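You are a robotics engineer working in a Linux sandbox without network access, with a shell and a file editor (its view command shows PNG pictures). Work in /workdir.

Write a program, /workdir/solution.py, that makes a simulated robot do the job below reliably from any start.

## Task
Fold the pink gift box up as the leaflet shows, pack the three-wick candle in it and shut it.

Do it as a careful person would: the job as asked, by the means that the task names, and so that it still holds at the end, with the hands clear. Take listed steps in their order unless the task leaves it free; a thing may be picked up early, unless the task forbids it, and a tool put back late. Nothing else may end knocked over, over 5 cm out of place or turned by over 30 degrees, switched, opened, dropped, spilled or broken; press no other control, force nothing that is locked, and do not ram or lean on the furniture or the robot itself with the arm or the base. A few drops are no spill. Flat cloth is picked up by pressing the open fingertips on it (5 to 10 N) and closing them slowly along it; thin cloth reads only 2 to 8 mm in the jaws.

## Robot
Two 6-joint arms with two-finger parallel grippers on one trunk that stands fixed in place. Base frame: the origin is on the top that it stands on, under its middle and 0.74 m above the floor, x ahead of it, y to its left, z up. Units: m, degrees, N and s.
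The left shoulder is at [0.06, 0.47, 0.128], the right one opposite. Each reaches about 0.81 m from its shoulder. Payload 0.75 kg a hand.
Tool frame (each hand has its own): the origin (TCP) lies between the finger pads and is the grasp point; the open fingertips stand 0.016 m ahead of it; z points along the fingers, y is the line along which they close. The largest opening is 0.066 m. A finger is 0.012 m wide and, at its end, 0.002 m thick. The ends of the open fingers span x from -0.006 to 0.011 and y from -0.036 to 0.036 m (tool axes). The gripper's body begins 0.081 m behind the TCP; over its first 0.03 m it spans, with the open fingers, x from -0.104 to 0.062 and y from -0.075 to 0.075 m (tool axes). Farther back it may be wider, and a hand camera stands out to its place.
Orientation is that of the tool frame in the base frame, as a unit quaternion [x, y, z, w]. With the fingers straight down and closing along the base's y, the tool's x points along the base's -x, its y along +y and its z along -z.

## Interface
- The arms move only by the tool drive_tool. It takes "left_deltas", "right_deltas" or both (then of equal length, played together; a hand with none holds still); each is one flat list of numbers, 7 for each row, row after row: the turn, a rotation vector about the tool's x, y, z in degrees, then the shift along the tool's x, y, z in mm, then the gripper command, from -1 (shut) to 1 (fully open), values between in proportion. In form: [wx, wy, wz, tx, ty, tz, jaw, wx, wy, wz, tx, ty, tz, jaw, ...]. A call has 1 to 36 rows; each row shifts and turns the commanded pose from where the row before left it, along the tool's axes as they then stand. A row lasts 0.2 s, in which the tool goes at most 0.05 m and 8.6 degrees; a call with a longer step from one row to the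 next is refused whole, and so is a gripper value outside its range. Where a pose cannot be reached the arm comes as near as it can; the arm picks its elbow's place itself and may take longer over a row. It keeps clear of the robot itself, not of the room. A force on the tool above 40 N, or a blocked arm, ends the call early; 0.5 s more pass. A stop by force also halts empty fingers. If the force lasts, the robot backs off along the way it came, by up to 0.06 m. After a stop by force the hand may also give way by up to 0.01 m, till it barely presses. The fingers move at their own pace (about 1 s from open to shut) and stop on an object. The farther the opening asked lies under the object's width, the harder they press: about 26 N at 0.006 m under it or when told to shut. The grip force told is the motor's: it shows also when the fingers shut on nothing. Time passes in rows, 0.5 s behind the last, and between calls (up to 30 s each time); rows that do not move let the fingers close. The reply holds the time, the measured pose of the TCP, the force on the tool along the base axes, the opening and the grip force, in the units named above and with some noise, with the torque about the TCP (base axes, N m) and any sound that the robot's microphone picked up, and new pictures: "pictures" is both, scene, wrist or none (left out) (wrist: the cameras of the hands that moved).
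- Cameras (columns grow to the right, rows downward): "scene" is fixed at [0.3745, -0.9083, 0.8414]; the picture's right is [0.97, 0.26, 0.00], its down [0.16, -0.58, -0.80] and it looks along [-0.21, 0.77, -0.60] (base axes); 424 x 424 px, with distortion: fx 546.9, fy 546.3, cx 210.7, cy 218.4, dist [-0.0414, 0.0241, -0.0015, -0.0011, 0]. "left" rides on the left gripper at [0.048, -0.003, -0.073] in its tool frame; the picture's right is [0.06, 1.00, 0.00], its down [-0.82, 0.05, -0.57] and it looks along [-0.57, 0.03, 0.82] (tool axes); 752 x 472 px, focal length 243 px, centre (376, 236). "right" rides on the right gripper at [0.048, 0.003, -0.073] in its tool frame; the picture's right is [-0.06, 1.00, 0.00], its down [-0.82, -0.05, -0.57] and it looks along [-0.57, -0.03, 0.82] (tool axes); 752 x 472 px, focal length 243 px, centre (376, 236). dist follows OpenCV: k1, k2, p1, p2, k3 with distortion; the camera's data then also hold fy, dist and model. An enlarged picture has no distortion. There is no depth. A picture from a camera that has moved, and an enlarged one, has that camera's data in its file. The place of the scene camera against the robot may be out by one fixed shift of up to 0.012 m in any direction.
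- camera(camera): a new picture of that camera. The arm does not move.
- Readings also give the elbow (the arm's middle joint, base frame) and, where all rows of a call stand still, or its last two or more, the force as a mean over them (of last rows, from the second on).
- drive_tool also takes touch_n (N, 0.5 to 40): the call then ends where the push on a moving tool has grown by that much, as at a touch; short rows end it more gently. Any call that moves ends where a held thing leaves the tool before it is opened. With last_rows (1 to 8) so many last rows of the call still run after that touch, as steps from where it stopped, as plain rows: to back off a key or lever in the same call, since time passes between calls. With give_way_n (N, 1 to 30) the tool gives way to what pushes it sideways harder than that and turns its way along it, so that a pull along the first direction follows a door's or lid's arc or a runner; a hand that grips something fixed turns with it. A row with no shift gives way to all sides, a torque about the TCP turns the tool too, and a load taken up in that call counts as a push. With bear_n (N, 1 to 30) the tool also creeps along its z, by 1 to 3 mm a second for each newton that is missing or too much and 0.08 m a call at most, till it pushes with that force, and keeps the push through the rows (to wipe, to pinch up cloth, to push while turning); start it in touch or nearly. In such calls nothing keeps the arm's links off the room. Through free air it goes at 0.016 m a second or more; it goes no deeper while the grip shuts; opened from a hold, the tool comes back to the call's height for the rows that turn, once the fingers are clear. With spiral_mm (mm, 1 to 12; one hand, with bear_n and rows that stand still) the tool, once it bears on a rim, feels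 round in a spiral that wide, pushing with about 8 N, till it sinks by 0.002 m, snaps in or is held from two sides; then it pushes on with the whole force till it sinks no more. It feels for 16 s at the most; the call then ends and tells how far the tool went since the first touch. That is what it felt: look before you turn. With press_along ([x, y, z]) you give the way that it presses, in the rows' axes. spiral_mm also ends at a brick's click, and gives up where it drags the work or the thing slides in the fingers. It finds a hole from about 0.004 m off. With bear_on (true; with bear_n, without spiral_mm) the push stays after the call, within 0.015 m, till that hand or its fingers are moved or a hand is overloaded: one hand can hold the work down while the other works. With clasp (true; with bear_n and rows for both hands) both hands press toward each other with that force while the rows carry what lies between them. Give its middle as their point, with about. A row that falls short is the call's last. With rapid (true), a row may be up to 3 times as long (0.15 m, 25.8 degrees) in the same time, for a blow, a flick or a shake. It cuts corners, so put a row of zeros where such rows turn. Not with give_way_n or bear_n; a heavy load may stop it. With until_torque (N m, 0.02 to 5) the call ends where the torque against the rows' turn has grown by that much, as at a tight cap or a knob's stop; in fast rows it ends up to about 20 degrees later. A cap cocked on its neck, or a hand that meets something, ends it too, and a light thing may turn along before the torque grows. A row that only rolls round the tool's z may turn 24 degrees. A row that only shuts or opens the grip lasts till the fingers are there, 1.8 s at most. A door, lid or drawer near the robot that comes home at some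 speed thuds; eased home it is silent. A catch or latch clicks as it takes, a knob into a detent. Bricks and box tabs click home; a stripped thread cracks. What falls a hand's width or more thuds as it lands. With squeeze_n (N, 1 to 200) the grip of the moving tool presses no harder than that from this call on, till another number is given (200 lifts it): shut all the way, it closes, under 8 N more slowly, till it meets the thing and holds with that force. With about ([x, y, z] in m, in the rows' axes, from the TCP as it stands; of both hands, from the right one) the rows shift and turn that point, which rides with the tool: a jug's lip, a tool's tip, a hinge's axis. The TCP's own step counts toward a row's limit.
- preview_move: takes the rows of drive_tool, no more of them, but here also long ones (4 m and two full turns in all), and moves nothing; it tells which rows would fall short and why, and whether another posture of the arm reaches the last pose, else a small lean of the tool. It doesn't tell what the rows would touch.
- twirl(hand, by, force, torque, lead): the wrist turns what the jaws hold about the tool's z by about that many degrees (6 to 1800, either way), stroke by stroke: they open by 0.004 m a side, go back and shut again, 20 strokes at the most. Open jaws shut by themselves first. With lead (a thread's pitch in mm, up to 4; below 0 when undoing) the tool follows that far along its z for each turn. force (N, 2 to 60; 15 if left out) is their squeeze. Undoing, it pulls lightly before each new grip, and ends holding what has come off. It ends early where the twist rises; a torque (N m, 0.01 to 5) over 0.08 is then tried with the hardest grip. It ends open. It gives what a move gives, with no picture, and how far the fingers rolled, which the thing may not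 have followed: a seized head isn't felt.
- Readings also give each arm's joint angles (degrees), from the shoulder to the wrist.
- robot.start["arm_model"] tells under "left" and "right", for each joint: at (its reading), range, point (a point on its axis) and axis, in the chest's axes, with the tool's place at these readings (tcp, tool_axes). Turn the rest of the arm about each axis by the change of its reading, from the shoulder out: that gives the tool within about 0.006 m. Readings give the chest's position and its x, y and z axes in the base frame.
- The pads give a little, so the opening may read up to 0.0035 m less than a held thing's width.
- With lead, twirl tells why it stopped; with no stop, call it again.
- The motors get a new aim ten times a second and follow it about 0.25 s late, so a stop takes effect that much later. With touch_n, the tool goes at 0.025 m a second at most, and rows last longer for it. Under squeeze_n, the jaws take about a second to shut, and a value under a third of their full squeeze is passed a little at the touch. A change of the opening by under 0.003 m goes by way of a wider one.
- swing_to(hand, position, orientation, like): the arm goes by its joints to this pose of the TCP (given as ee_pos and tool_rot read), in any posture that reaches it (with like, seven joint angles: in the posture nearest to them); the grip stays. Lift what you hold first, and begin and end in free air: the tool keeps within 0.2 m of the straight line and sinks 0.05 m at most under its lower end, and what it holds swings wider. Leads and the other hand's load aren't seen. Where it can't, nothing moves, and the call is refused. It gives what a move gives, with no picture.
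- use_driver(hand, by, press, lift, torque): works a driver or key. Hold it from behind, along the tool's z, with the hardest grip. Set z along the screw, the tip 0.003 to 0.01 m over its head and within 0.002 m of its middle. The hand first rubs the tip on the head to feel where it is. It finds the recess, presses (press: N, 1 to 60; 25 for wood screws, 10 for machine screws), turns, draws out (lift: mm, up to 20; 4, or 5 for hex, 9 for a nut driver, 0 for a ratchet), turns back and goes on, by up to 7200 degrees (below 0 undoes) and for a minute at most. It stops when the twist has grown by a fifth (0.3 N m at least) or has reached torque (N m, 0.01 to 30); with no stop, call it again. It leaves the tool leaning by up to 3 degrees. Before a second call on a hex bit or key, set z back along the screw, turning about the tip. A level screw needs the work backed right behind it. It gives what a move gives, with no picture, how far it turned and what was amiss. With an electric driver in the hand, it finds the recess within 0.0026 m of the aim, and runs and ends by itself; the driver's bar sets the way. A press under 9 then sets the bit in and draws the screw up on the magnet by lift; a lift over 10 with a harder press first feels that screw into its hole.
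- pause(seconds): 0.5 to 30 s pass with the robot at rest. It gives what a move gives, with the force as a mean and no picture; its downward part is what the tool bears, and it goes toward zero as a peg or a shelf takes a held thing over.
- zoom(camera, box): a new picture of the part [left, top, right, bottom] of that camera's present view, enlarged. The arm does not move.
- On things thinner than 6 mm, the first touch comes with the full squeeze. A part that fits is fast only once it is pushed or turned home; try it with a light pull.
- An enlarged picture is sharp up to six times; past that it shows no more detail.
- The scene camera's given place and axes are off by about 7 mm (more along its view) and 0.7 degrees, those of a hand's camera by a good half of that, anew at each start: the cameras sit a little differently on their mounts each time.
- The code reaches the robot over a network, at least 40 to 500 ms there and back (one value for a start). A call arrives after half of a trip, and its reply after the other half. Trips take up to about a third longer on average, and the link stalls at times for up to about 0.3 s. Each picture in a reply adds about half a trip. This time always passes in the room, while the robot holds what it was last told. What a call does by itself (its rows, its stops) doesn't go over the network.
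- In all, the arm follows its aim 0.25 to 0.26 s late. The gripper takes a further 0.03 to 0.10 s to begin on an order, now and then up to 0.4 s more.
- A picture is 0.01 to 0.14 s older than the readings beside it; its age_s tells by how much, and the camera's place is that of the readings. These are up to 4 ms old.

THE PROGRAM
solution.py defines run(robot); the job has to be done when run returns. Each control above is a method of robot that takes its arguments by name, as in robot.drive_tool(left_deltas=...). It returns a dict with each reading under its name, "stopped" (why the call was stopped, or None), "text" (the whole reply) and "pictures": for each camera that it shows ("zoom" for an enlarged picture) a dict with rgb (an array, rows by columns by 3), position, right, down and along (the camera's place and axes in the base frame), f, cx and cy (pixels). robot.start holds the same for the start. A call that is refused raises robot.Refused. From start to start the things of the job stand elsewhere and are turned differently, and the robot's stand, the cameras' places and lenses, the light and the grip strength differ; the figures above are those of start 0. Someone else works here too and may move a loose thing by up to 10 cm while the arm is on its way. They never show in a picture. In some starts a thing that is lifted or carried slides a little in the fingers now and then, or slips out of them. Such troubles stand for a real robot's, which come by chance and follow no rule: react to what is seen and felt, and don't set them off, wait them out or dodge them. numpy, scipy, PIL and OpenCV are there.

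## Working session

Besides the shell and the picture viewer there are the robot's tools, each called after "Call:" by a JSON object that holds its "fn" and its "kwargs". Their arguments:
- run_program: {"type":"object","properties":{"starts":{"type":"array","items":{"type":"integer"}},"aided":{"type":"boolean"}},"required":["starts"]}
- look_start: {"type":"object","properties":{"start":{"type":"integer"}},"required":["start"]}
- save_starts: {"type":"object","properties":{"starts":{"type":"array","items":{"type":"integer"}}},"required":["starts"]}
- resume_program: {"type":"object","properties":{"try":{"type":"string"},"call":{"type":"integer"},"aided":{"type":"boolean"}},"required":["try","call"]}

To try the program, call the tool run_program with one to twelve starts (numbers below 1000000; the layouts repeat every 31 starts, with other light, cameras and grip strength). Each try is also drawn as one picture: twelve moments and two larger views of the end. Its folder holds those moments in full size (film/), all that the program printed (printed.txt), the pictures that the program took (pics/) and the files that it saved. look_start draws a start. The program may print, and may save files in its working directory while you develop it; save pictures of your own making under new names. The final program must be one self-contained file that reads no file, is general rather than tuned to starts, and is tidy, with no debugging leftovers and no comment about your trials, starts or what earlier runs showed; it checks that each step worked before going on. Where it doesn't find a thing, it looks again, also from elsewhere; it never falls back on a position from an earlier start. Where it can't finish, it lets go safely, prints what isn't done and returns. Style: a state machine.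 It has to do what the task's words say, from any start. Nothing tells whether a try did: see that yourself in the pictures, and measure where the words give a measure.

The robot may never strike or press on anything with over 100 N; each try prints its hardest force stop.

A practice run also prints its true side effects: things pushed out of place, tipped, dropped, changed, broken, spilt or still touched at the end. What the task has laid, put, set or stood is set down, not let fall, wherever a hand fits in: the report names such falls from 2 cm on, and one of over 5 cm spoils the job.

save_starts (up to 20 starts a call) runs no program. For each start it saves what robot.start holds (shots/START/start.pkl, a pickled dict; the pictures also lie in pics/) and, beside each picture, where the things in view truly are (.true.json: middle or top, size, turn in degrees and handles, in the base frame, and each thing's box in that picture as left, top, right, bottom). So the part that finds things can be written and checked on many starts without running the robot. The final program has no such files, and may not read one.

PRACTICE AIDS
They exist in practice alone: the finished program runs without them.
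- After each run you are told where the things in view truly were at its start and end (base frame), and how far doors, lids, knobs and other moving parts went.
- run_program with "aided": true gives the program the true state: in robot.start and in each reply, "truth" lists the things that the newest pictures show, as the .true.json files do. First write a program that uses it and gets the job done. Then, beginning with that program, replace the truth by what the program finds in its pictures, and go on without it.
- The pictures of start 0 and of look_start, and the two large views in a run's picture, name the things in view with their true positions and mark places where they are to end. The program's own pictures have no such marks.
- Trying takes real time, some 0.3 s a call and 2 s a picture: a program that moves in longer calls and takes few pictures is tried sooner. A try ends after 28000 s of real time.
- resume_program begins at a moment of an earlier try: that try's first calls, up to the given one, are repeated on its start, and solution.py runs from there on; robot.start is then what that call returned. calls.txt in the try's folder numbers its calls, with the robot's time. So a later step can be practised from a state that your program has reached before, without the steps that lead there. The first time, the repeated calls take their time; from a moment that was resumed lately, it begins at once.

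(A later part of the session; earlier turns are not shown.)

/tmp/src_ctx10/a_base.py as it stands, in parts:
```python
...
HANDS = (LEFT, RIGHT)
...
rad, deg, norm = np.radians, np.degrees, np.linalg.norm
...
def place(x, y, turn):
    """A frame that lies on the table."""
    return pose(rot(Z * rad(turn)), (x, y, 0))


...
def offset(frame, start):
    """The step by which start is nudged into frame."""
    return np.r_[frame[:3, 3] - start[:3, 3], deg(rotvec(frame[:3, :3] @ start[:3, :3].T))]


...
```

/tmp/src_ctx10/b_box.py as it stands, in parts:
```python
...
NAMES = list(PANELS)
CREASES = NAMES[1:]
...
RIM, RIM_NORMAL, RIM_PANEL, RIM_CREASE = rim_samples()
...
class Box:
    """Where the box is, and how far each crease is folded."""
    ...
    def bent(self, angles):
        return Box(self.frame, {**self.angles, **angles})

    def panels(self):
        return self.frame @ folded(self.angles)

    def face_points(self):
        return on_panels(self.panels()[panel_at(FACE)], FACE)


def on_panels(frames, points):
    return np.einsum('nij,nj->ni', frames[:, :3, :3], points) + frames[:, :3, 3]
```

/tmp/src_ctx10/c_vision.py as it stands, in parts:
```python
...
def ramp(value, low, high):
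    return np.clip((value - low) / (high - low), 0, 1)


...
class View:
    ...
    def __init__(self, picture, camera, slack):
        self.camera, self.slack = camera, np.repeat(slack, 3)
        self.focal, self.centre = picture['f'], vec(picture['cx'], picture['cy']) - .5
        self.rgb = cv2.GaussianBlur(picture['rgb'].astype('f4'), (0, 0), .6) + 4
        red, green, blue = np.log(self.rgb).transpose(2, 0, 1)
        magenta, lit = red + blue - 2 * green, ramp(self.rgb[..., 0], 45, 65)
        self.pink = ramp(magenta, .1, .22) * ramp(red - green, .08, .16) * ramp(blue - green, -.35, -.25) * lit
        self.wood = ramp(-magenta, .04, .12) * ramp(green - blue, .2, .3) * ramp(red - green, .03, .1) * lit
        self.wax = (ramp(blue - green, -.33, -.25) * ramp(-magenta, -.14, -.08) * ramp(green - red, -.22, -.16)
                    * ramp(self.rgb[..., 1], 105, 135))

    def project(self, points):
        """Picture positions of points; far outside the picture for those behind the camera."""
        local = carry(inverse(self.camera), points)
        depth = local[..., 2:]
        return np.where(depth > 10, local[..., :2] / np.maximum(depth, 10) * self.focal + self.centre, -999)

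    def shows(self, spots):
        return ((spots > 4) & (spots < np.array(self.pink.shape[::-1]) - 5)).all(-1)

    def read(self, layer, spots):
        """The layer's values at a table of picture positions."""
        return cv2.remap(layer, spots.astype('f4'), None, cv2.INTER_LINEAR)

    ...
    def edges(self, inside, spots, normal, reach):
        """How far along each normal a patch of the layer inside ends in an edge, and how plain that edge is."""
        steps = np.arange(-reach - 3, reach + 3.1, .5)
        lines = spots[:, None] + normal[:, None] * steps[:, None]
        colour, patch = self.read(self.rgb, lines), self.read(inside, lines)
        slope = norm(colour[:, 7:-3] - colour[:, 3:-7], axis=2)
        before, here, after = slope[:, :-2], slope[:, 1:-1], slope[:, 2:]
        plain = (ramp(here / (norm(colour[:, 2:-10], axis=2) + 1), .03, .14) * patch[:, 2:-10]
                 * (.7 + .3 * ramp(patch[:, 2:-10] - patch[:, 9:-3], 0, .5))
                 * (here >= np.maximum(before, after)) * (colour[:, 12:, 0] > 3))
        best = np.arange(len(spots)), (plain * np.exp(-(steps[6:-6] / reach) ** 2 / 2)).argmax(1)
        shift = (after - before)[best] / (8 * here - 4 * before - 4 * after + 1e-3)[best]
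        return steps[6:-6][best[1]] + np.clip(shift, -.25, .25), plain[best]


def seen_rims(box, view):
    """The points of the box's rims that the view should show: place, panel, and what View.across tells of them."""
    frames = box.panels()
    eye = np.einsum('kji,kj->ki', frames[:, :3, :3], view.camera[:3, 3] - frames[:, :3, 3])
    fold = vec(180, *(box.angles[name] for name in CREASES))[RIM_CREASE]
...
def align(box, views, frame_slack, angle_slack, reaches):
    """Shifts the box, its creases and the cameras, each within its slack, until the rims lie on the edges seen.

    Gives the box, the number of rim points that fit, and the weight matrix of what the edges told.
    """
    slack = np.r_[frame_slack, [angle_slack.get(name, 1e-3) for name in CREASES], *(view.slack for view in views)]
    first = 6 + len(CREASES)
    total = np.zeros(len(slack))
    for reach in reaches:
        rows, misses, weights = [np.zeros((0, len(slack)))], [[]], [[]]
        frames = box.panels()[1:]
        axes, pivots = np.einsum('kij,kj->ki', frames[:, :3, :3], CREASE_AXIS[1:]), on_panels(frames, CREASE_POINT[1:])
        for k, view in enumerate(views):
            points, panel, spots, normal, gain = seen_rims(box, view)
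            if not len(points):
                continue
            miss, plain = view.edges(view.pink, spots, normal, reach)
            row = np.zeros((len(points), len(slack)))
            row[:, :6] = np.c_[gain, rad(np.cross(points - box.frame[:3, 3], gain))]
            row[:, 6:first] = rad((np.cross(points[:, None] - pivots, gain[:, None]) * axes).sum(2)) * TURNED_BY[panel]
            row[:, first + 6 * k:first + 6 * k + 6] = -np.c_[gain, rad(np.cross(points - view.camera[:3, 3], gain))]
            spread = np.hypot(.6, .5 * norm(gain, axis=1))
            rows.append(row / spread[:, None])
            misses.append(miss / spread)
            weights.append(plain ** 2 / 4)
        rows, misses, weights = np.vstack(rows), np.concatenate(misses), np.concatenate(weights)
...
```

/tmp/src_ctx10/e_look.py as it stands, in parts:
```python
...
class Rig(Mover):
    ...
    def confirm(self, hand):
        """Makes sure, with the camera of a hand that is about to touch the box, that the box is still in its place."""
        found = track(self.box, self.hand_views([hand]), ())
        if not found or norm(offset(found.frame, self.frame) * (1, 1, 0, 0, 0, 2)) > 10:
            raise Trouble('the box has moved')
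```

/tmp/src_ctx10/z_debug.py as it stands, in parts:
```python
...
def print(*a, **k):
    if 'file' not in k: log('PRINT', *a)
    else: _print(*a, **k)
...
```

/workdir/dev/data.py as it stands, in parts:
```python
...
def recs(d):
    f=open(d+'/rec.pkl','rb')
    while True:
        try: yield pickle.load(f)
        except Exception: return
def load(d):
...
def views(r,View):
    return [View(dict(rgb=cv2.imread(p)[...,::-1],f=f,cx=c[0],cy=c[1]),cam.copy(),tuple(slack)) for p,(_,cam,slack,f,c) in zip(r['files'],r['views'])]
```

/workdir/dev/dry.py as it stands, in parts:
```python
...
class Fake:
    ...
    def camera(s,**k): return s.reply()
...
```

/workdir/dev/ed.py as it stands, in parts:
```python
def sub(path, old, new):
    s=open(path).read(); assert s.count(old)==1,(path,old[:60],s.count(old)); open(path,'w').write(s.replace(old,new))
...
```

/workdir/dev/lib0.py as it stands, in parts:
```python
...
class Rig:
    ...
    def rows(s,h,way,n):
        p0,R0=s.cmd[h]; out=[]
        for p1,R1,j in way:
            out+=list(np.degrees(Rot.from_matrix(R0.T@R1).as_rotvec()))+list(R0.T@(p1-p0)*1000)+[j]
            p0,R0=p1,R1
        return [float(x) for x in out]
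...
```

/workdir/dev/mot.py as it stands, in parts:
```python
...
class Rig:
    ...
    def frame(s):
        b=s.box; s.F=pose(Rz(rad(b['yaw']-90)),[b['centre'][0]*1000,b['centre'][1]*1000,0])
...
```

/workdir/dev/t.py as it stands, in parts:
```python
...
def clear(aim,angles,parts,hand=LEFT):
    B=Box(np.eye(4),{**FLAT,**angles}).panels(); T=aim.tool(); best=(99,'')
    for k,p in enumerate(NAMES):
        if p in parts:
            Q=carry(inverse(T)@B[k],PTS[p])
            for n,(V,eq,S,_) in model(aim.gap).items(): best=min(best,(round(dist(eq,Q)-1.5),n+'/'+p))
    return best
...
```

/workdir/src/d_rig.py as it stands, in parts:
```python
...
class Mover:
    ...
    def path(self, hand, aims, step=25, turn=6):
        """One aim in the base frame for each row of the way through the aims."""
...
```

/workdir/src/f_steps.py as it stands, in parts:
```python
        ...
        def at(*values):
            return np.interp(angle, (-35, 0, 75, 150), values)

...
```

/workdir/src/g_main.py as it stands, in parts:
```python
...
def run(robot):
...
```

```bash
cd /workdir
cat dev/mk2.sh; cat src/x_prev.py | head -20; python3 - <<'E'
import sys; sys.path.insert(0,'dev')
import data,glob,collections
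tot=0
for d in sorted(glob.glob('runs/0[67]*')):
    try: rs=[r for r in data.recs(d) if r['kind']=='track']
    except Exception as e: continue
    tot+=len(rs)
    print(d[5:],len(rs),rs[-1]['step'] if rs else '',end=' | ')
print(tot)
E
nproc; free -g | head -2
```

```text
#!/bin/bash
# mk2.sh [extra files] : solution.py from src
cd /workdir/src; cat a_base.py b_box.py c_vision.py c_track.py d_rig.py e_look.py f_steps.py g_main.py "$@" > ../solution.py; python3 -m py_compile ../solution.py


def run(robot):
    rig = Rig(robot); rig.rest(RIGHT, LEFT); arm = rig.arms[LEFT]
    rig.swing(LEFT, Aim((200, 300, 150), lean(0, 0, 90), 66)); rig.go(LEFT, rig.now(LEFT).but(gap=66))
    for az in (-90, -55, -15):
        for rel in (-90, -45, 0, 45, 90):
            out = []
            for reach in (140, 155, 170, 185, 200):
                for tilt in (0, 20):
                    F = place(60 + reach * cos(az), 470 + reach * sin(az), az + 90 + rel)
                    best = min((Aim((0, 0, 15), lean(0, s * tilt, 90), 66).within(F) for s in (1, -1)), key=lambda a: -norm(a.drawn_back(200).point[:2] - (60, 470)))
                    a, b = best.by(0, 0, 120).tool(), best.tool(); rows = []
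                    for p, q in ((arm.command, a), (a, b)):
                        s = inverse(p) @ q; rows += [*deg(rotvec(s[:3, :3])), *s[:3, 3], 1]
                    t = robot.preview_move(left_deltas=[float(x) for x in rows])['text']
                    log(az, rel, reach, tilt, deg(postures(LEFT, b)[0]).round(), t.replace('\n', ' ')[:400])
064_start29 3 park_candle | 064_start5 4 park_candle | 065_start0 46 recover | 065_start11 54 recover | 065_start13 27 recover | 065_start29 33 roll_side right | 065_start7 35 seat_side left | 065_start8 36 recover | 066_start8 0  | 067_start11 46 seat_side left | 067_start13 30 roll_side right | 067_start17 30 roll_side right | 067_start29 30 roll_side right | 067_start6 32 roll_side right | 067_start9 30 roll_side right | 068_start0 30 roll_side right | 068_start11 30 roll_side right | 068_start13 30 roll_side right | 068_start17 30 roll_side right | 068_start29 30 roll_side right | 068_start6 29 roll_side right | 068_start8 32 roll_side right | 068_start9 30 roll_side right | 069_start29 20 roll_side left | 070_start29 12 fold_wing right | 071_start29 18 recover | 072_start29 3 fold_wing right | 073_start29 17 bend_flap right tuck | 074_start29 8 shut_lid right | 075_start29 4 shut_lid right | 076_start29 5 bend_flap right tuck | 077_start29 3 recover | 078_start29 3 shut_lid right | 079_start1 51 press_lid right | 079_start10 52 shut_lid right | 079_start19 48 shut_lid right | 079_start2 49 shut_lid right | 079_start22 46 shut_lid right | 079_start3 44 recover | 079_start4 48 shut_lid right | 079_start5 50 shut_lid right | 1158
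2
               total        used        free      shared  buff/cache   available
Mem:               3           0           3           0           0           3
```

```bash
cd /workdir && python3 - <<'E'
import sys; sys.path.insert(0,'dev')
import data
rs=[r for r in data.load('runs/079_start2') if r['kind']=='track']
for i,r in enumerate(rs): print(i,r['n'],r['step'],len(r['views']),r['holder'],r['unsure'], [k for k in r['ang'] if r['fresh'][k]<r['n']-4])
E
```

```text
0 25 drag_blank 1 None [] ['lid']
1 35 drag_blank 3 None [] []
2 50 flip_ear front 1 None [] []
3 63 flip_ear front 3 None ['right front ear'] ['lid']
4 68 raise_wall front 1 None [] []
5 81 raise_wall front 3 None ['front', 'right front ear', 'left front ear'] ['lid']
6 83 slide_to_back_station 1 None [] []
7 89 slide_to_back_station 3 right ['front'] []
8 93 slide_to_back_station 3 None ['front'] []
9 95 flip_ear back 1 None [] ['left outer']
10 108 flip_ear back 3 None ['right back ear'] ['left outer']
11 113 raise_wall back 1 None [] []
12 139 raise_wall back 3 None ['back', 'right back ear', 'left back ear'] []
13 141 fold_ear left front 1 None [] ['left inner', 'left back ear']
14 147 fold_ear left front 3 right ['front'] ['left top', 'left back ear']
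15 155 fold_ear left front 3 right ['left front ear', 'front'] ['tuck']
16 163 fold_ear left back 3 right ['left back ear', 'back'] ['tuck']
17 167 fold_ear right front 1 None [] ['tuck']
18 173 fold_ear right front 3 left ['front'] ['right back ear', 'tuck']
19 181 fold_ear right front 3 left ['right front ear', 'front'] ['tuck']
20 189 fold_ear right back 3 left ['right back ear', 'back'] ['tuck']
21 197 right_back_wall right 3 left ['back', 'right back ear'] ['tuck']
22 208 raise_side right 3 left ['right outer', 'right top', 'right inner'] ['tuck']
23 216 right_back_wall right 3 left ['back', 'right back ear'] ['tuck']
24 229 roll_side right 3 left ['right outer', 'right top', 'right inner', 'back'] ['tuck']
25 231 seat_side right 1 left [] ['tuck']
26 239 seat_side right 3 left ['right outer', 'right top', 'right inner'] ['tuck']
27 243 raise_side left 1 None [] []
28 249 raise_side left 3 right ['front'] ['left top', 'left outer', 'tuck']
29 260 raise_side left 3 right ['left outer', 'left top', 'left inner'] ['left back ear', 'tuck']
30 273 roll_side left 3 right ['left outer', 'left top', 'left inner', 'back'] ['tuck']
31 275 seat_side left 1 right [] ['tuck']
32 283 seat_side left 3 right ['left outer', 'left top', 'left inner'] ['tuck']
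33 308 pack_candle 1 None [] []
34 317 pack_candle 3 None ['lid'] []
35 319 bend_flap left wing 1 None [] ['back']
36 324 bend_flap left wing 3 right [] ['left outer', 'left back ear', 'tuck']
37 333 bend_flap left wing 3 right ['left wing'] []
38 341 fold_wing left 3 right ['left wing'] ['tuck']
39 345 bend_flap right wing 1 None [] []
40 350 bend_flap right wing 3 left [] ['right outer', 'right back ear', 'tuck']
41 359 bend_flap right wing 3 left ['right wing'] []
42 367 fold_wing right 3 left ['right wing'] ['tuck']
43 376 bend_flap right tuck 3 left ['tuck'] ['right outer']
44 380 shut_lid right 1 None [] []
45 386 shut_lid right 3 right ['lid', 'tuck', 'back'] ['left front ear', 'left outer', 'left back ear']
46 391 shut_lid right 3 right ['lid', 'tuck', 'back'] ['left front ear', 'left outer', 'left back ear']
47 394 shut_lid right 3 right ['lid', 'tuck', 'back'] ['left front ear', 'left outer', 'left back ear']
48 412 shut_lid right 3 None ['lid', 'tuck', 'back', 'front'] ['front', 'back']
```

```bash
cd /workdir && cat > dev/ev.py <<'E'
"evaluation helpers for the tracker: exec this file"
import sys,glob,time,pickle; sys.path.insert(0,'/workdir/dev')
import data
exec(''.join(open(f'/workdir/src/{f}.py').read() for f in ('a_base','b_box','c_vision','c_track')))
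_c={}
def tracks(d):
    if d not in _c: _c[d]=[r for r in data.load('/workdir/runs/'+d) if r['kind']=='track']
    return _c[d]
def tplace(t): return place(*np.array(t['centre'][:2])*1000,t['yaw']-90)
def short(k): return ''.join(w[0].upper() if w in HANDS else w[0] if len(k.split())==3 and w!='ear' else w[:3] for w in k.split())
def overlay(box,v,scale=1,col=(0,255,0),img=None):
    im=cv2.resize(np.clip(v.rgb-4,0,255).astype('u1')[...,::-1],None,fx=scale,fy=scale,interpolation=cv2.INTER_CUBIC) if img is None else img
    if box is not None:
        for s in seen_rims(box,v)[2]: cv2.circle(im,tuple(np.round((s+.5)*scale-.5).astype(int).tolist()),1,col,-1)
    return im
def row(ims,h):
    return np.hstack([cv2.resize(i,(round(i.shape[1]*h/i.shape[0]),h),interpolation=cv2.INTER_AREA) for i in ims])
def sheet(rows,name='/workdir/pics/m1.png'):
    w=max(r.shape[1] for r in rows); cv2.imwrite(name,np.vstack([np.pad(r,((0,0),(0,w-r.shape[1]),(0,0))) for r in rows]))
E
python3 - <<'E'
exec(open('/workdir/dev/ev.py').read())
rs=tracks('079_start2'); rows=[]
for i in (3,12,20,22,24):
    r=rs[i]; vs=data.views(r,View); print([v.rgb.shape for v in vs])
    rows.append(row([overlay(None,v) for v in vs],380))
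sheet(rows)
E
```

```text
[(472, 752, 3), (472, 752, 3), (424, 424, 3)]
[(472, 752, 3), (472, 752, 3), (424, 424, 3)]
[(472, 752, 3), (472, 752, 3), (424, 424, 3)]
[(472, 752, 3), (472, 752, 3), (424, 424, 3)]
[(472, 752, 3), (472, 752, 3), (424, 424, 3)]
```

View /workdir/pics/m1.png

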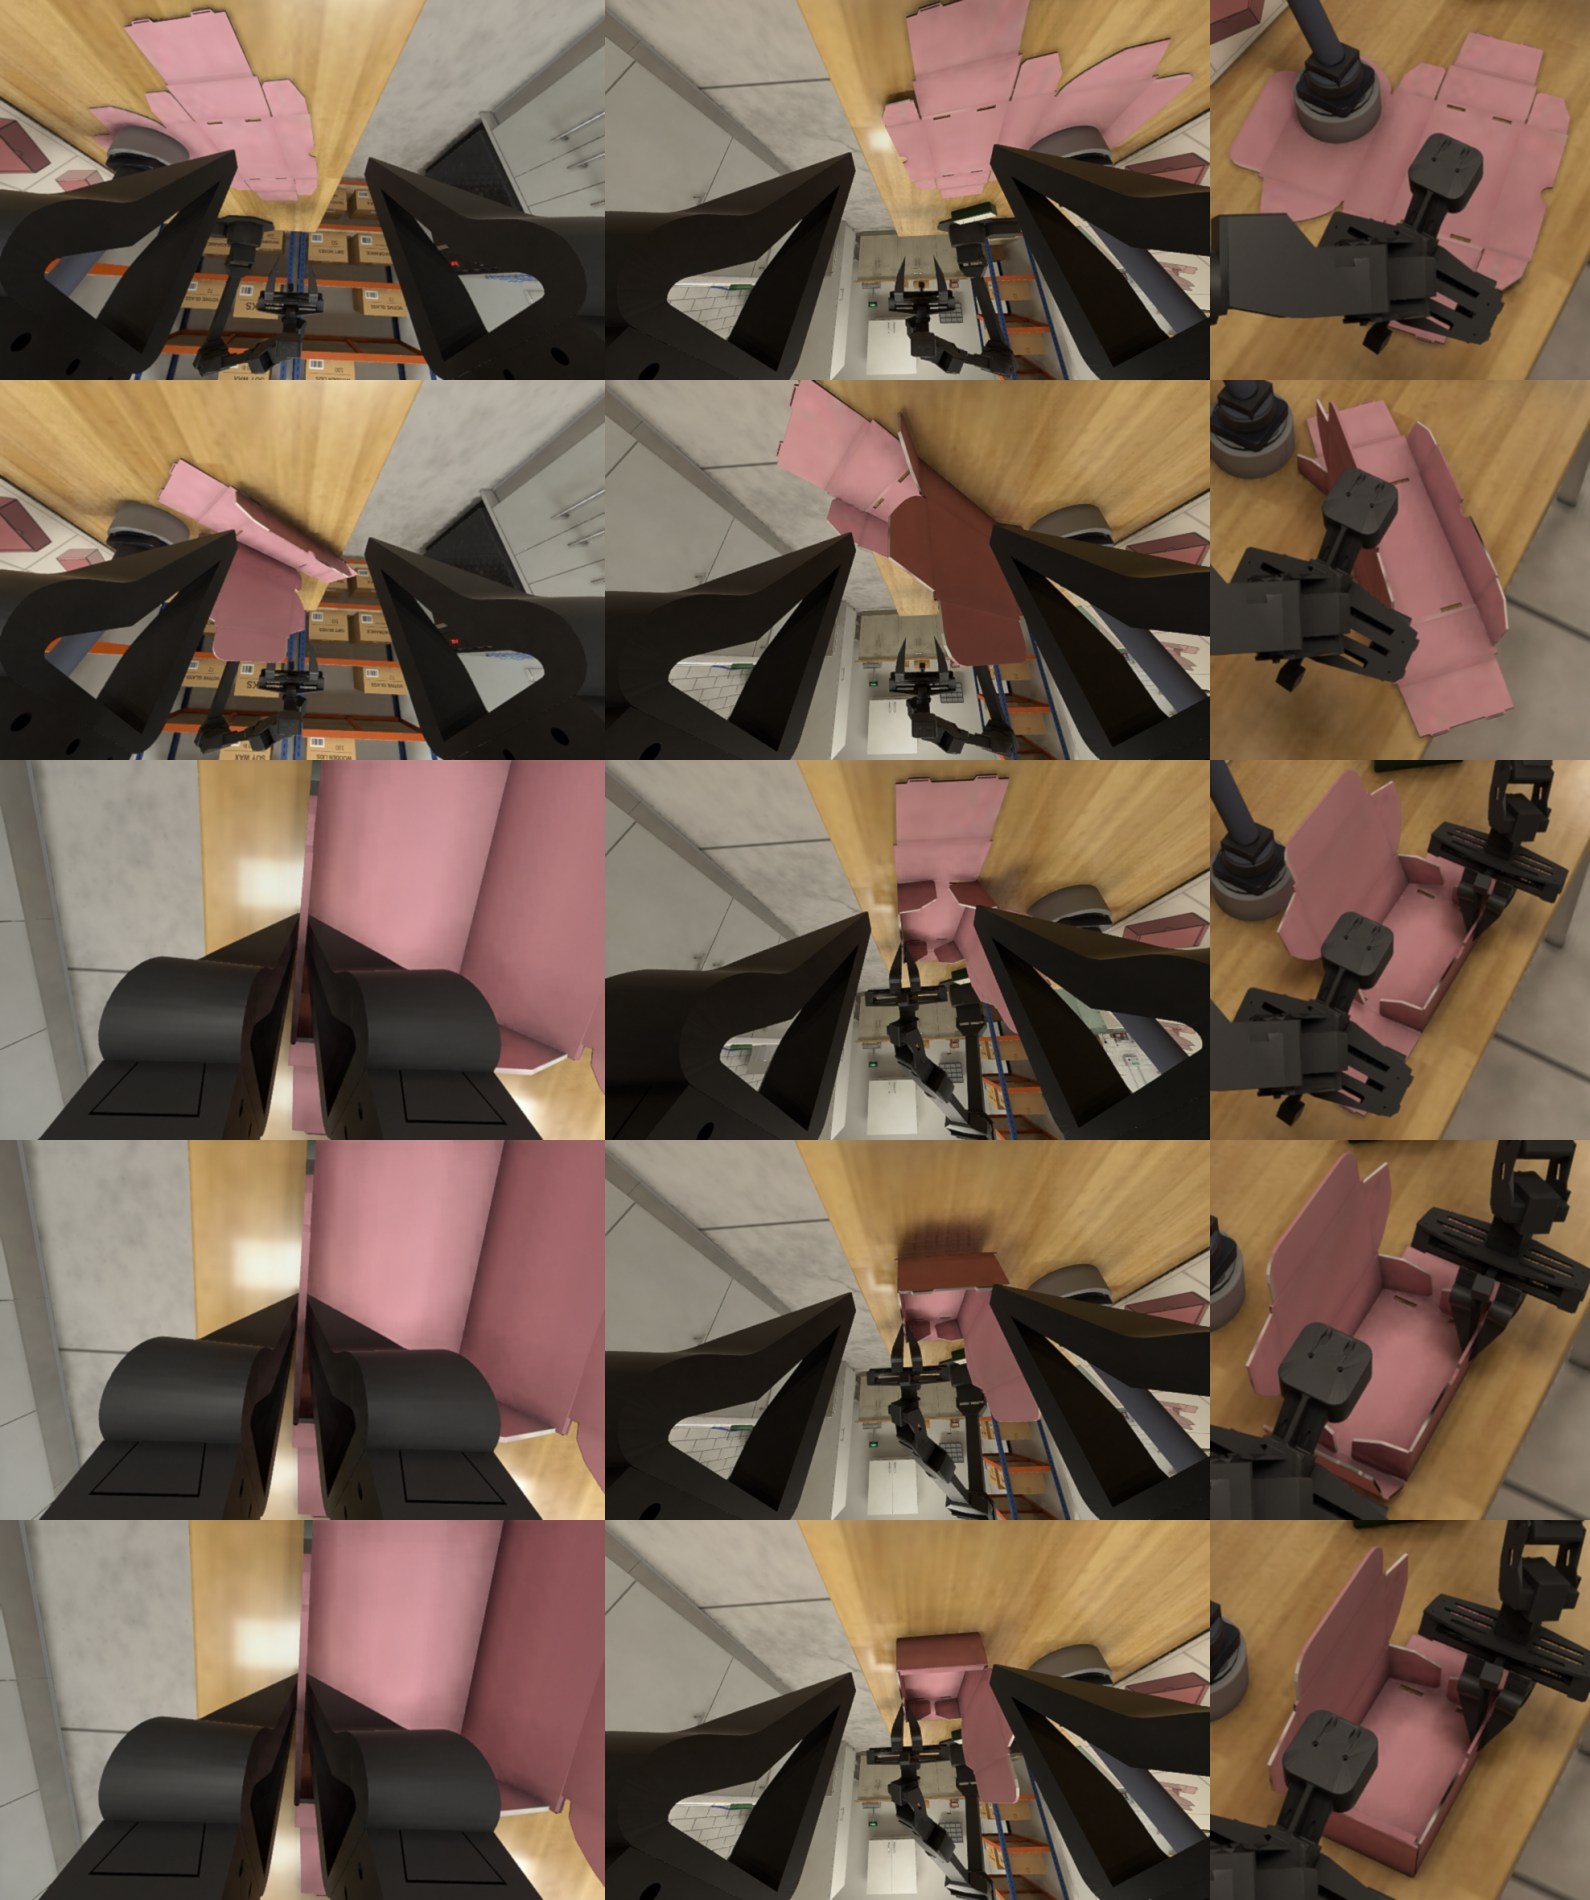

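```bash
cd /workdir && python3 - <<'E'
exec(open('/workdir/dev/ev.py').read())
rows=[]
def lay(v):
    return (np.dstack([v.wax*.6,v.wood,v.pink])*255).astype('u1')
for d,i in (('079_start3',33),('079_start10',-3),('079_start19',-1),('079_start22',38),('079_start4',22),('079_start5',29)):
    r=tracks(d)[i]; vs=data.views(r,View); print(d,r['step'],len(vs))
    if len(vs)==3: vs=[vs[1] if r['holder']!='right' or 'shut' in r['step'] else vs[0],vs[2]]
    rows.append(row([x for v in vs for x in (overlay(None,v),lay(v))],290))
sheet(rows)
E
```

```text
079_start3 seat_side left 3
079_start10 shut_lid right 1
079_start19 shut_lid right 3
079_start22 bend_flap right wing 1
079_start4 right_back_wall right 3
079_start5 raise_side left 3
```

View /workdir/pics/m1.png

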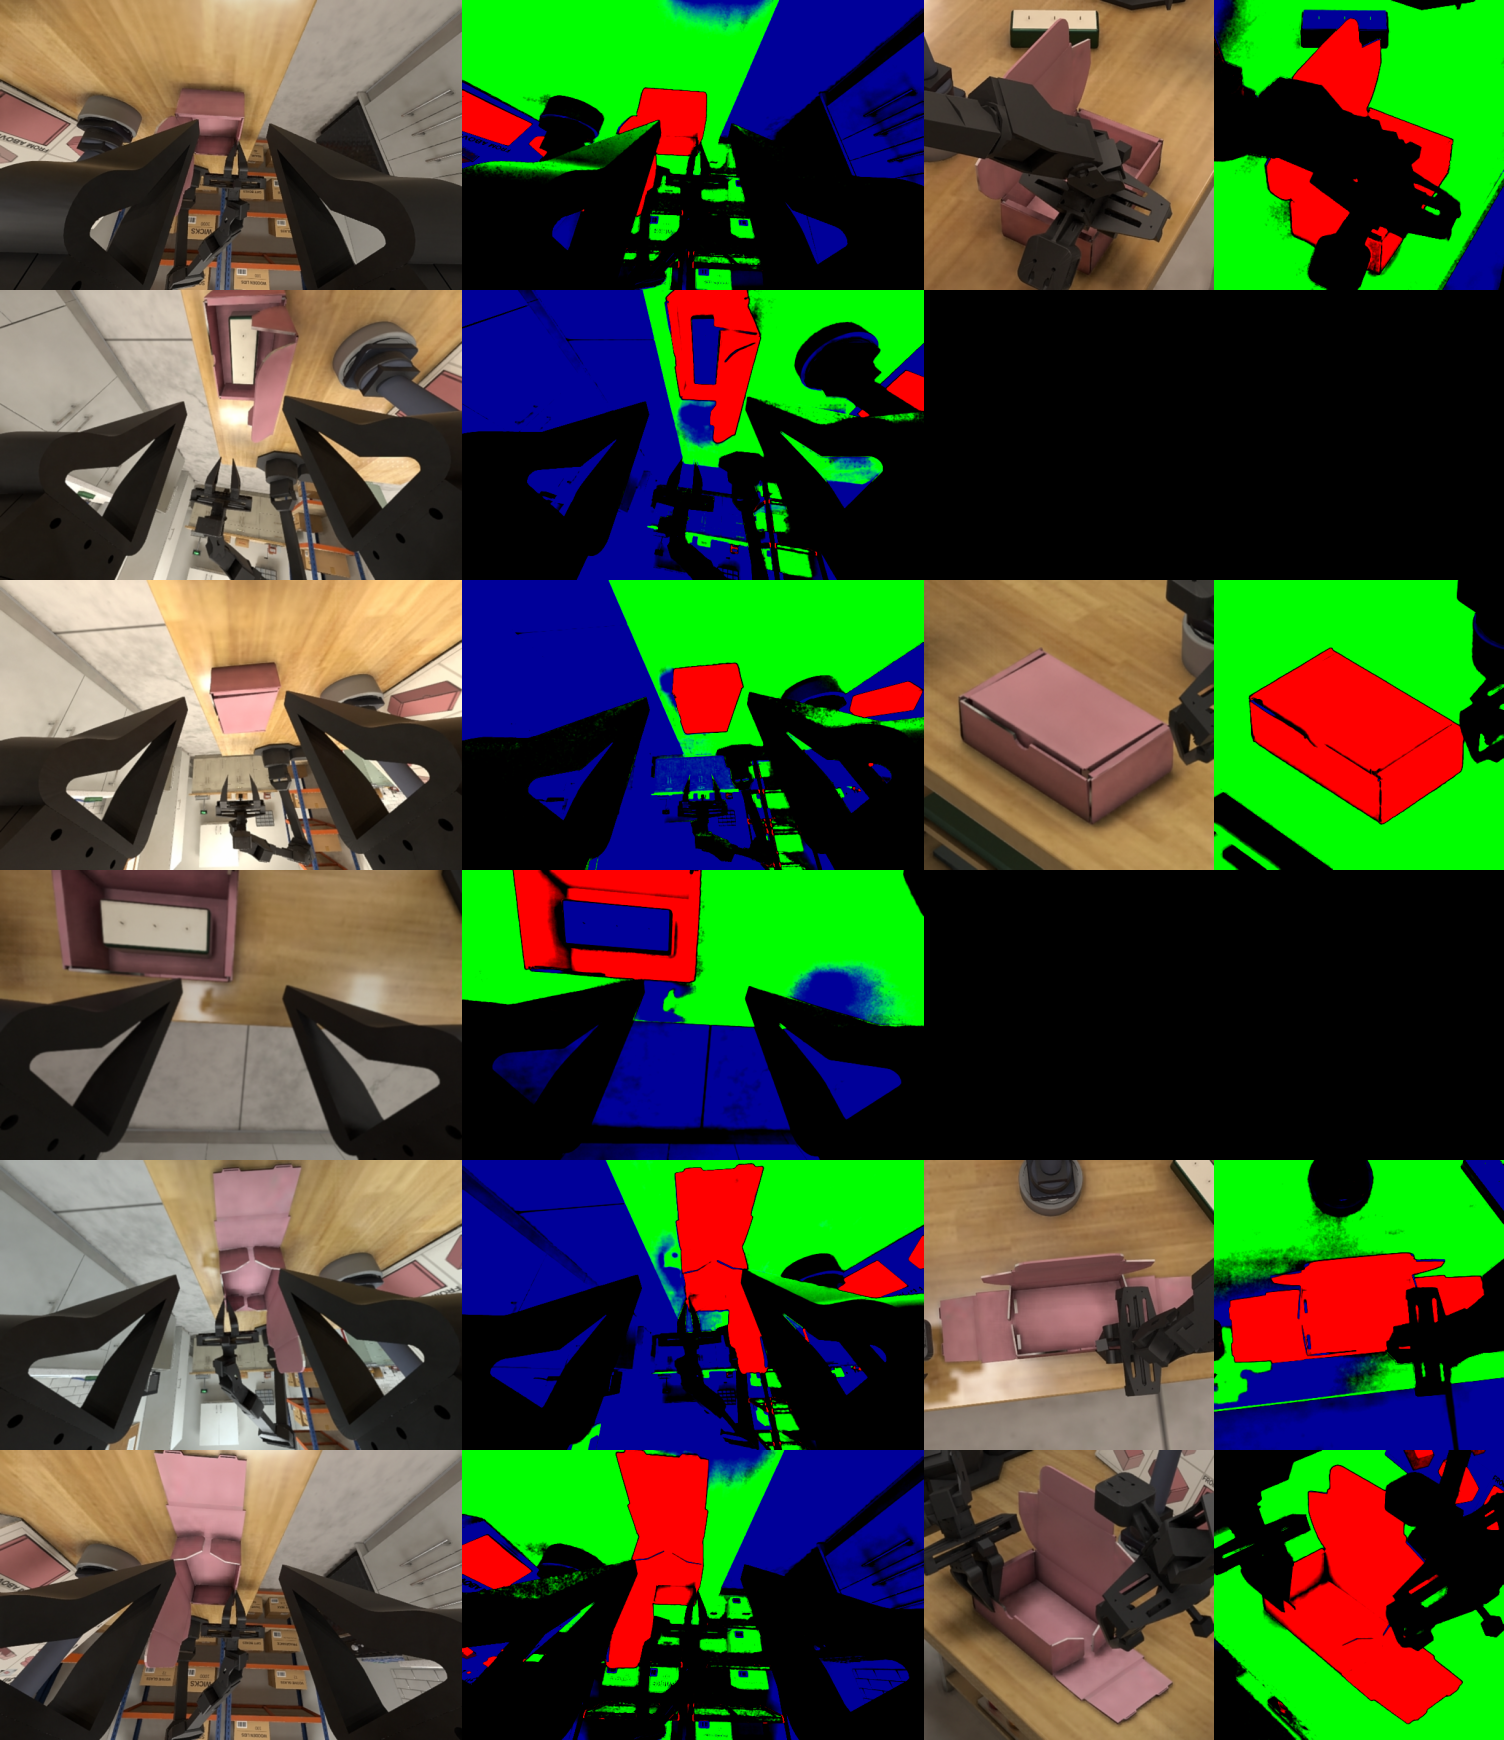

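```bash
cd /workdir && cp -r src src_079 && cat dev/ed.py && python3 - <<'E'
exec(open('/workdir/dev/ed.py').read())
sub(V,"""        self.camera, self.slack = camera, np.repeat(slack, 3)
""","""        self.camera, self.given, self.slack = camera, camera, np.repeat(slack, 3)
""")
sub(V,"""                    * ramp(self.rgb[..., 1], 105, 135))
""","""                    * ramp(self.rgb[..., 1], 105, 135))
        self.clear = np.maximum(self.wood * ramp(self.rgb[..., 0], 90, 110), self.wax / 2)
        dim = (self.rgb[..., 0] < 100) & (self.pink < .5)
        self.open = 1 - cv2.dilate(cv2.erode(dim.astype('f4'), np.ones((7, 7))), np.ones((11, 11)))
""")
sub(V,"""    total = np.zeros(len(slack))
    for reach in reaches:
        rows, misses, weights = [np""","""    total = np.zeros(len(slack))
    for view in views:
        view.camera = view.given
    for reach in reaches:
        rows, misses, weights = [np""")
sub(V,"""            miss, plain = view.edges(view.pink, spots, normal, reach)
            row = np""","""            miss, plain = view.pink_edges(spots, normal, reach)
            row = np""")
sub(V,"""        return steps[6:-6][best[1]] + np.clip(shift, -.25, .25), plain[best]
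""","""        return steps[6:-6][best[1]] + np.clip(shift, -.25, .25), plain[best]

    def pink_edges(self, spots, normal, reach):
        \"\"\"The edges of the card along the normals, apart from those where a hand covers it.\"\"\"
        miss, plain = self.edges(self.pink, spots, normal, reach)
        return miss, plain * self.read(self.open, (spots + normal * miss[:, None])[None])[0]
""")
E
cat > src/c_track.py <<'E'
SIDE_STAGES = [(outer, top, inner) for outer in range(0, 91, 15) for top in (0, 22, 45, 68, 90) for inner in (0, 30, 60, 92)
               if inner < top + 40 and top < outer + 30]
GUESSES = {('front',): range(0, 111, 5), ('back',): range(0, 111, 4), ('lid',): range(-28, 93, 4),
           ('tuck',): range(-18, 130, 6)}
for _side in HANDS:
    GUESSES[f'{_side} outer', f'{_side} top', f'{_side} inner'] = SIDE_STAGES
    GUESSES.update({(f'{_side} {flap}',): range(-42, 125, 6) for flap in ('front ear', 'back ear', 'wing')})


def silhouette(box, view):
    """Where the box should cover the picture, at half size."""
    mask = np.zeros(view.pink[::2, ::2].shape, 'u1')
    spots = view.project(on_panels(box.panels()[RIM_PANEL], RIM + 1.5 * Z))
    for k in range(len(NAMES)):
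        outline = spots[(RIM_PANEL == k) & (spots[:, 0] != -999)]
        if len(outline):
            cv2.fillPoly(mask, [np.round(outline * 4).astype('i4')], 1, shift=3)
    return mask


def rim_evidence(box, views, reach):
    """For each panel, how many of its rim points are in plain sight, and how many of those lie on an edge."""
    shown, fitting = np.zeros((2, len(NAMES)))
    for view in views:
        _, panel, spots, normal, gain = seen_rims(box, view)
        if len(spots):
            miss, plain = view.pink_edges(spots, normal, reach)
            width = np.hypot(1, .5 * norm(gain, axis=1)) * reach / 3
            shown += np.bincount(panel, view.read(view.open, spots[None])[0], len(NAMES))
            fitting += np.bincount(panel, plain * np.exp(-(miss / width) ** 2 / 2), len(NAMES))
    return shown, fitting


def pixel_area(box, view):
    return (2 * norm(view.camera[:3, 3] - box.frame[:3, 3]) / view.focal) ** 2


def merit(box, views, reach=3):
    """How well the box explains the views: by the card that it covers, and by the edges that its rims lie on."""
    shown, fitting = rim_evidence(box, views, reach)
    covered = sum(cv2.sumElems((view.pink[::2, ::2] - view.clear[::2, ::2]) * silhouette(box, view))[0] * pixel_area(box, view)
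                  for view in views)
    return (fitting - .25 * shown).sum() + covered / 25


def settle(box, views, loose, reaches=(14, 9, 6, 4, 3, 2)):
    slack = {name: 8 if name in loose else 1.5 for name in CREASES}
    return align(box, views, (8, 8, .5, .3, .3, 3), slack, reaches)[0]


def scan(box, views, creases):
    """The box with these creases at the angles that explain the views best, of all that they may be at."""
    def worth(other, reach):
        return merit(other, views, reach) - min(6, .1 * sum(abs(other.angles[name] - box.angles[name]) for name in creases))

    guesses = [box.bent(dict(zip(creases, np.atleast_1d(guess)))) for guess in GUESSES[creases]]
    guesses.sort(key=lambda guess: -worth(guess, 6))
    fits = []
    for guess in [box] + guesses[:1 + len(creases)]:
        fit = settle(guess, views, creases, (9, 6, 4, 3, 2))
        fits.append((worth(fit, 3), fit))
    return box.bent({name: max(fits, key=lambda fit: fit[0])[1].angles[name] for name in creases})


def track(box, views, unsure):
    """The box as the views show it, from how it is expected to be; None if they do not bear that out."""
    expected = box
    box = settle(box, views, unsure)
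    shown, fitting = rim_evidence(box, views, 3)
    doubtful = {name for name, seen, fit in zip(NAMES, shown, fitting) if fit < .3 * seen - 3} | set(unsure)
    box = box.bent({name: expected.angles[name] for name in doubtful - {'floor'}})
    for creases in GUESSES:
        if doubtful & set(creases):
            box = scan(box, views, creases)
    box = settle(box, views, doubtful, (6, 4, 3, 2))
    return box

E
cat > dev/ev1.py <<'E'
"chained evaluation: ev1.py run... ; prints errors above limits"
exec(open('/workdir/dev/ev.py').read())
import os
from multiprocessing import Pool
def one(d):
    out=[]; last=None; t0=time.process_time(); res=[]
    for i,r in enumerate(tracks(d)):
        if len(r['views'])<3 or not r['ang']: continue
        vs=data.views(r,View)
        angles=dict(r['angles']) if last is None or len(r['unsure'])>15 else {**last.angles,**{k:r['angles'][k] for k in r['unsure']}}
        found=track(Box(r['frame'],angles),vs,r['unsure'])
        if not found: out.append(f"{d[2:]} {i} {r['step']} NONE (aided {'ok' if r['found'] else 'none'})"); continue
        last=found
        ok=[k for k in CREASES if r['fresh'].get(k,-99)>=r['n']-2]
        err={k:found.angles[k]-r['ang'][k] for k in ok}
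        res.append((d,i,r['step'],found.frame,found.angles,err,r['unsure']))
        lim=float(os.environ.get('LIM',6))
        bad=' '.join(f"{short(k)}{'*'*(k in r['unsure'])}={found.angles[k]:.0f}({r['ang'][k]:.0f})" for k in ok if abs(err[k])>(lim if k not in('back','front','lid') else lim/2))
        o=offset(found.frame,r['found'][0] if r['found'] else tplace(r['tbox']))
        if norm(o[:2])>3 or abs(o[5])>1.5: bad+=f" frame{o[[0,1,5]].round(1).tolist()}{'' if r['found'] else ' vs truth'}"
        if bad: out.append(f"{d[2:]} {i} {r['step']}: {bad}")
    return out+[f'{d} cpu {time.process_time()-t0:.0f} for {len(res)}'],res
if __name__=='__main__':
    cv2.setNumThreads(1)
    with Pool(2) as p: outs=p.map(one,sys.argv[1:],1)
    for o,_ in outs: print('\n'.join(o))
    pickle.dump([x for _,r in outs for x in r],open('/workdir/dev/ev1.pkl','wb'))
E
export OMP_NUM_THREADS=1 OPENBLAS_NUM_THREADS=1; time python3 dev/ev1.py 079_start2 079_start5
```

```text
def sub(path, old, new):
    s=open(path).read(); assert s.count(old)==1,(path,old[:60],s.count(old)); open(path,'w').write(s.replace(old,new))
def between(path, a, b, new):
    s=open(path).read(); i=s.index(a); j=s.index(b,i) if b else len(s); open(path,'w').write(s[:i]+new+s[j:])
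F='/workdir/src/f_steps.py'; G='/workdir/src/g_main.py'; L='/workdir/src/e_look.py'; R='/workdir/src/d_rig.py'; V='/workdir/src/c_vision.py'; T='/workdir/src/c_track.py'
9_start2 22 raise_side right: bac=90(82) Lwin=-35(0) Rtop*=42(25) Rinn*=27(2)
9_start2 23 right_back_wall right: lid=4(-0) Lwin=-35(0) Rwin=-8(0) Rinn=60(1)
9_start2 24 roll_side right: lid=5(-0) Lwin=-35(0) Rtop*=88(81)
9_start2 26 seat_side right: lid=4(-0) Lwin=-35(0)
9_start2 28 raise_side left: lid=5(-0) Lwin=-35(0) Rwin=-7(0)
9_start2 29 raise_side left: lid=4(-0) Lwin=-35(0) Rwin=-7(0)
9_start2 30 roll_side left: lid=4(-0) Rwin=-7(0)
9_start2 32 seat_side left: lid=4(-0) Rwin=-7(0)
9_start2 34 pack_candle: tuc=-12(-0) Lbear=82(89) Lwin=-35(0) Rwin=-6(0)
9_start2 36 bend_flap left wing: fro=91(88) Lwin=-35(0) Rbear=101(89) Rwin=-6(0)
9_start2 37 bend_flap left wing: fro=91(88) Rbear=101(89)
9_start2 38 fold_wing left: fro=92(87) Rbear=102(89)
9_start2 40 bend_flap right wing: Lbear=81(90)
9_start2 41 bend_flap right wing: Lbear=80(90)
9_start2 42 fold_wing right: Lbear=80(89)
9_start2 43 bend_flap right tuck: Lbear=80(89)
9_start2 45 shut_lid right: Rbear=102(90) Rtop=96(90)
9_start2 46 shut_lid right: Rfear=96(89) Rbear=102(90) Rtop=96(90)
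9_start2 47 shut_lid right: Rfear=96(89) Rbear=102(90) Rtop=97(90)
9_start2 48 shut_lid right: Rfear=96(89) Rbear=102(90) Rtop=97(90)
079_start2 cpu 127 for 34
9_start5 24 right_back_wall right: Rtop=32(22) Rinn=-11(0)
9_start5 31 roll_side left: Ltop*=91(82)
9_start5 33 seat_side left: Ltop*=98(91)
9_start5 35 pack_candle: Lbear=79(89) Ltop=98(91)
9_start5 37 bend_flap left wing: Ltop=99(91)
9_start5 38 bend_flap left wing: Ltop=99(91)
9_start5 39 fold_wing left: Ltop=99(91)
9_start5 41 bend_flap right wing: Lbear=98(89) Ltop=100(91)
9_start5 42 bend_flap right wing: Lfear=98(90) Lbear=100(89) Ltop=100(91)
9_start5 43 fold_wing right: Lfear=100(90) Lbear=100(89) Ltop=100(92)
9_start5 44 bend_flap right tuck: Lfear=118(90) Lbear=99(89) Ltop=100(92)
9_start5 46 shut_lid right: Ltop=100(91) Rfear=62(89)
9_start5 47 shut_lid right: Ltop=100(91) Rfear=62(89) Rtop=95(89)
9_start5 48 shut_lid right: Ltop=100(91) Rfear=62(89)
9_start5 49 shut_lid right: Lfear=119(90) Lbear=99(90) Ltop=99(90)
079_start5 cpu 123 for 35
real	2m8.900s
user	4m9.927s
sys	0m0.422s
```

```bash
cd /workdir && cat > dev/ev2.py <<'E'
"ev2.py run i [run i ..]: overlay of chained result (green) and aided (blue)"
exec(open('/workdir/dev/ev.py').read())
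res={(x[0],x[1]):x for x in pickle.load(open('/workdir/dev/ev1.pkl','rb'))}; rows=[]
for d,i in zip(sys.argv[1::2],map(int,sys.argv[2::2])):
    r=tracks(d)[i]; vs=data.views(r,View); ims=[overlay(None,v,2) for v in vs]
    T=align(Box(r['found'][0] if r['found'] else r['frame'],{**r['angles'],**r['ang']}),vs,(8,8,.5,.3,.3,3),{},(9,6,4,3,2))[0]
    print('truth merit',merit(T,vs).round(1),[np.round(offset(v.camera,v.given),1).tolist() for v in vs]); pts=[v.project(T.face_points()) for v in vs]
    for v,im in zip(vs,ims): overlay(T,v,2,(255,60,0),im)
    if (d,i) in res:
        B=align(Box(*res[d,i][3:5]),vs,(8,8,.5,.3,.3,3),{},(4,3,2))[0]; print('found merit',merit(B,vs).round(1))
        for v,im in zip(vs,ims): overlay(B,v,2,(0,255,0),im)
    out=[]
    for v,im,p in zip(vs,ims,pts):
        p=p[v.shows(p)]
        if len(p): lo=np.maximum(p.min(0)-30,0).astype(int)*2; hi=(p.max(0)+30).astype(int)*2; im=im[lo[1]:hi[1],lo[0]:hi[0]]
        out.append(im)
    rows.append(row(out,int(__import__('os').environ.get('H',600))))
sheet(rows)
E
python3 dev/ev2.py 079_start2 22
```

```text
truth merit 4158.5 [[-0.6, 0.0, 0.3, -0.0, 0.1, -0.0], [-0.2, -0.1, -0.6, -0.1, -0.0, 0.1], [0.1, 0.0, 0.0, 0.0, -0.0, -0.0]]
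found merit 3779.1
```

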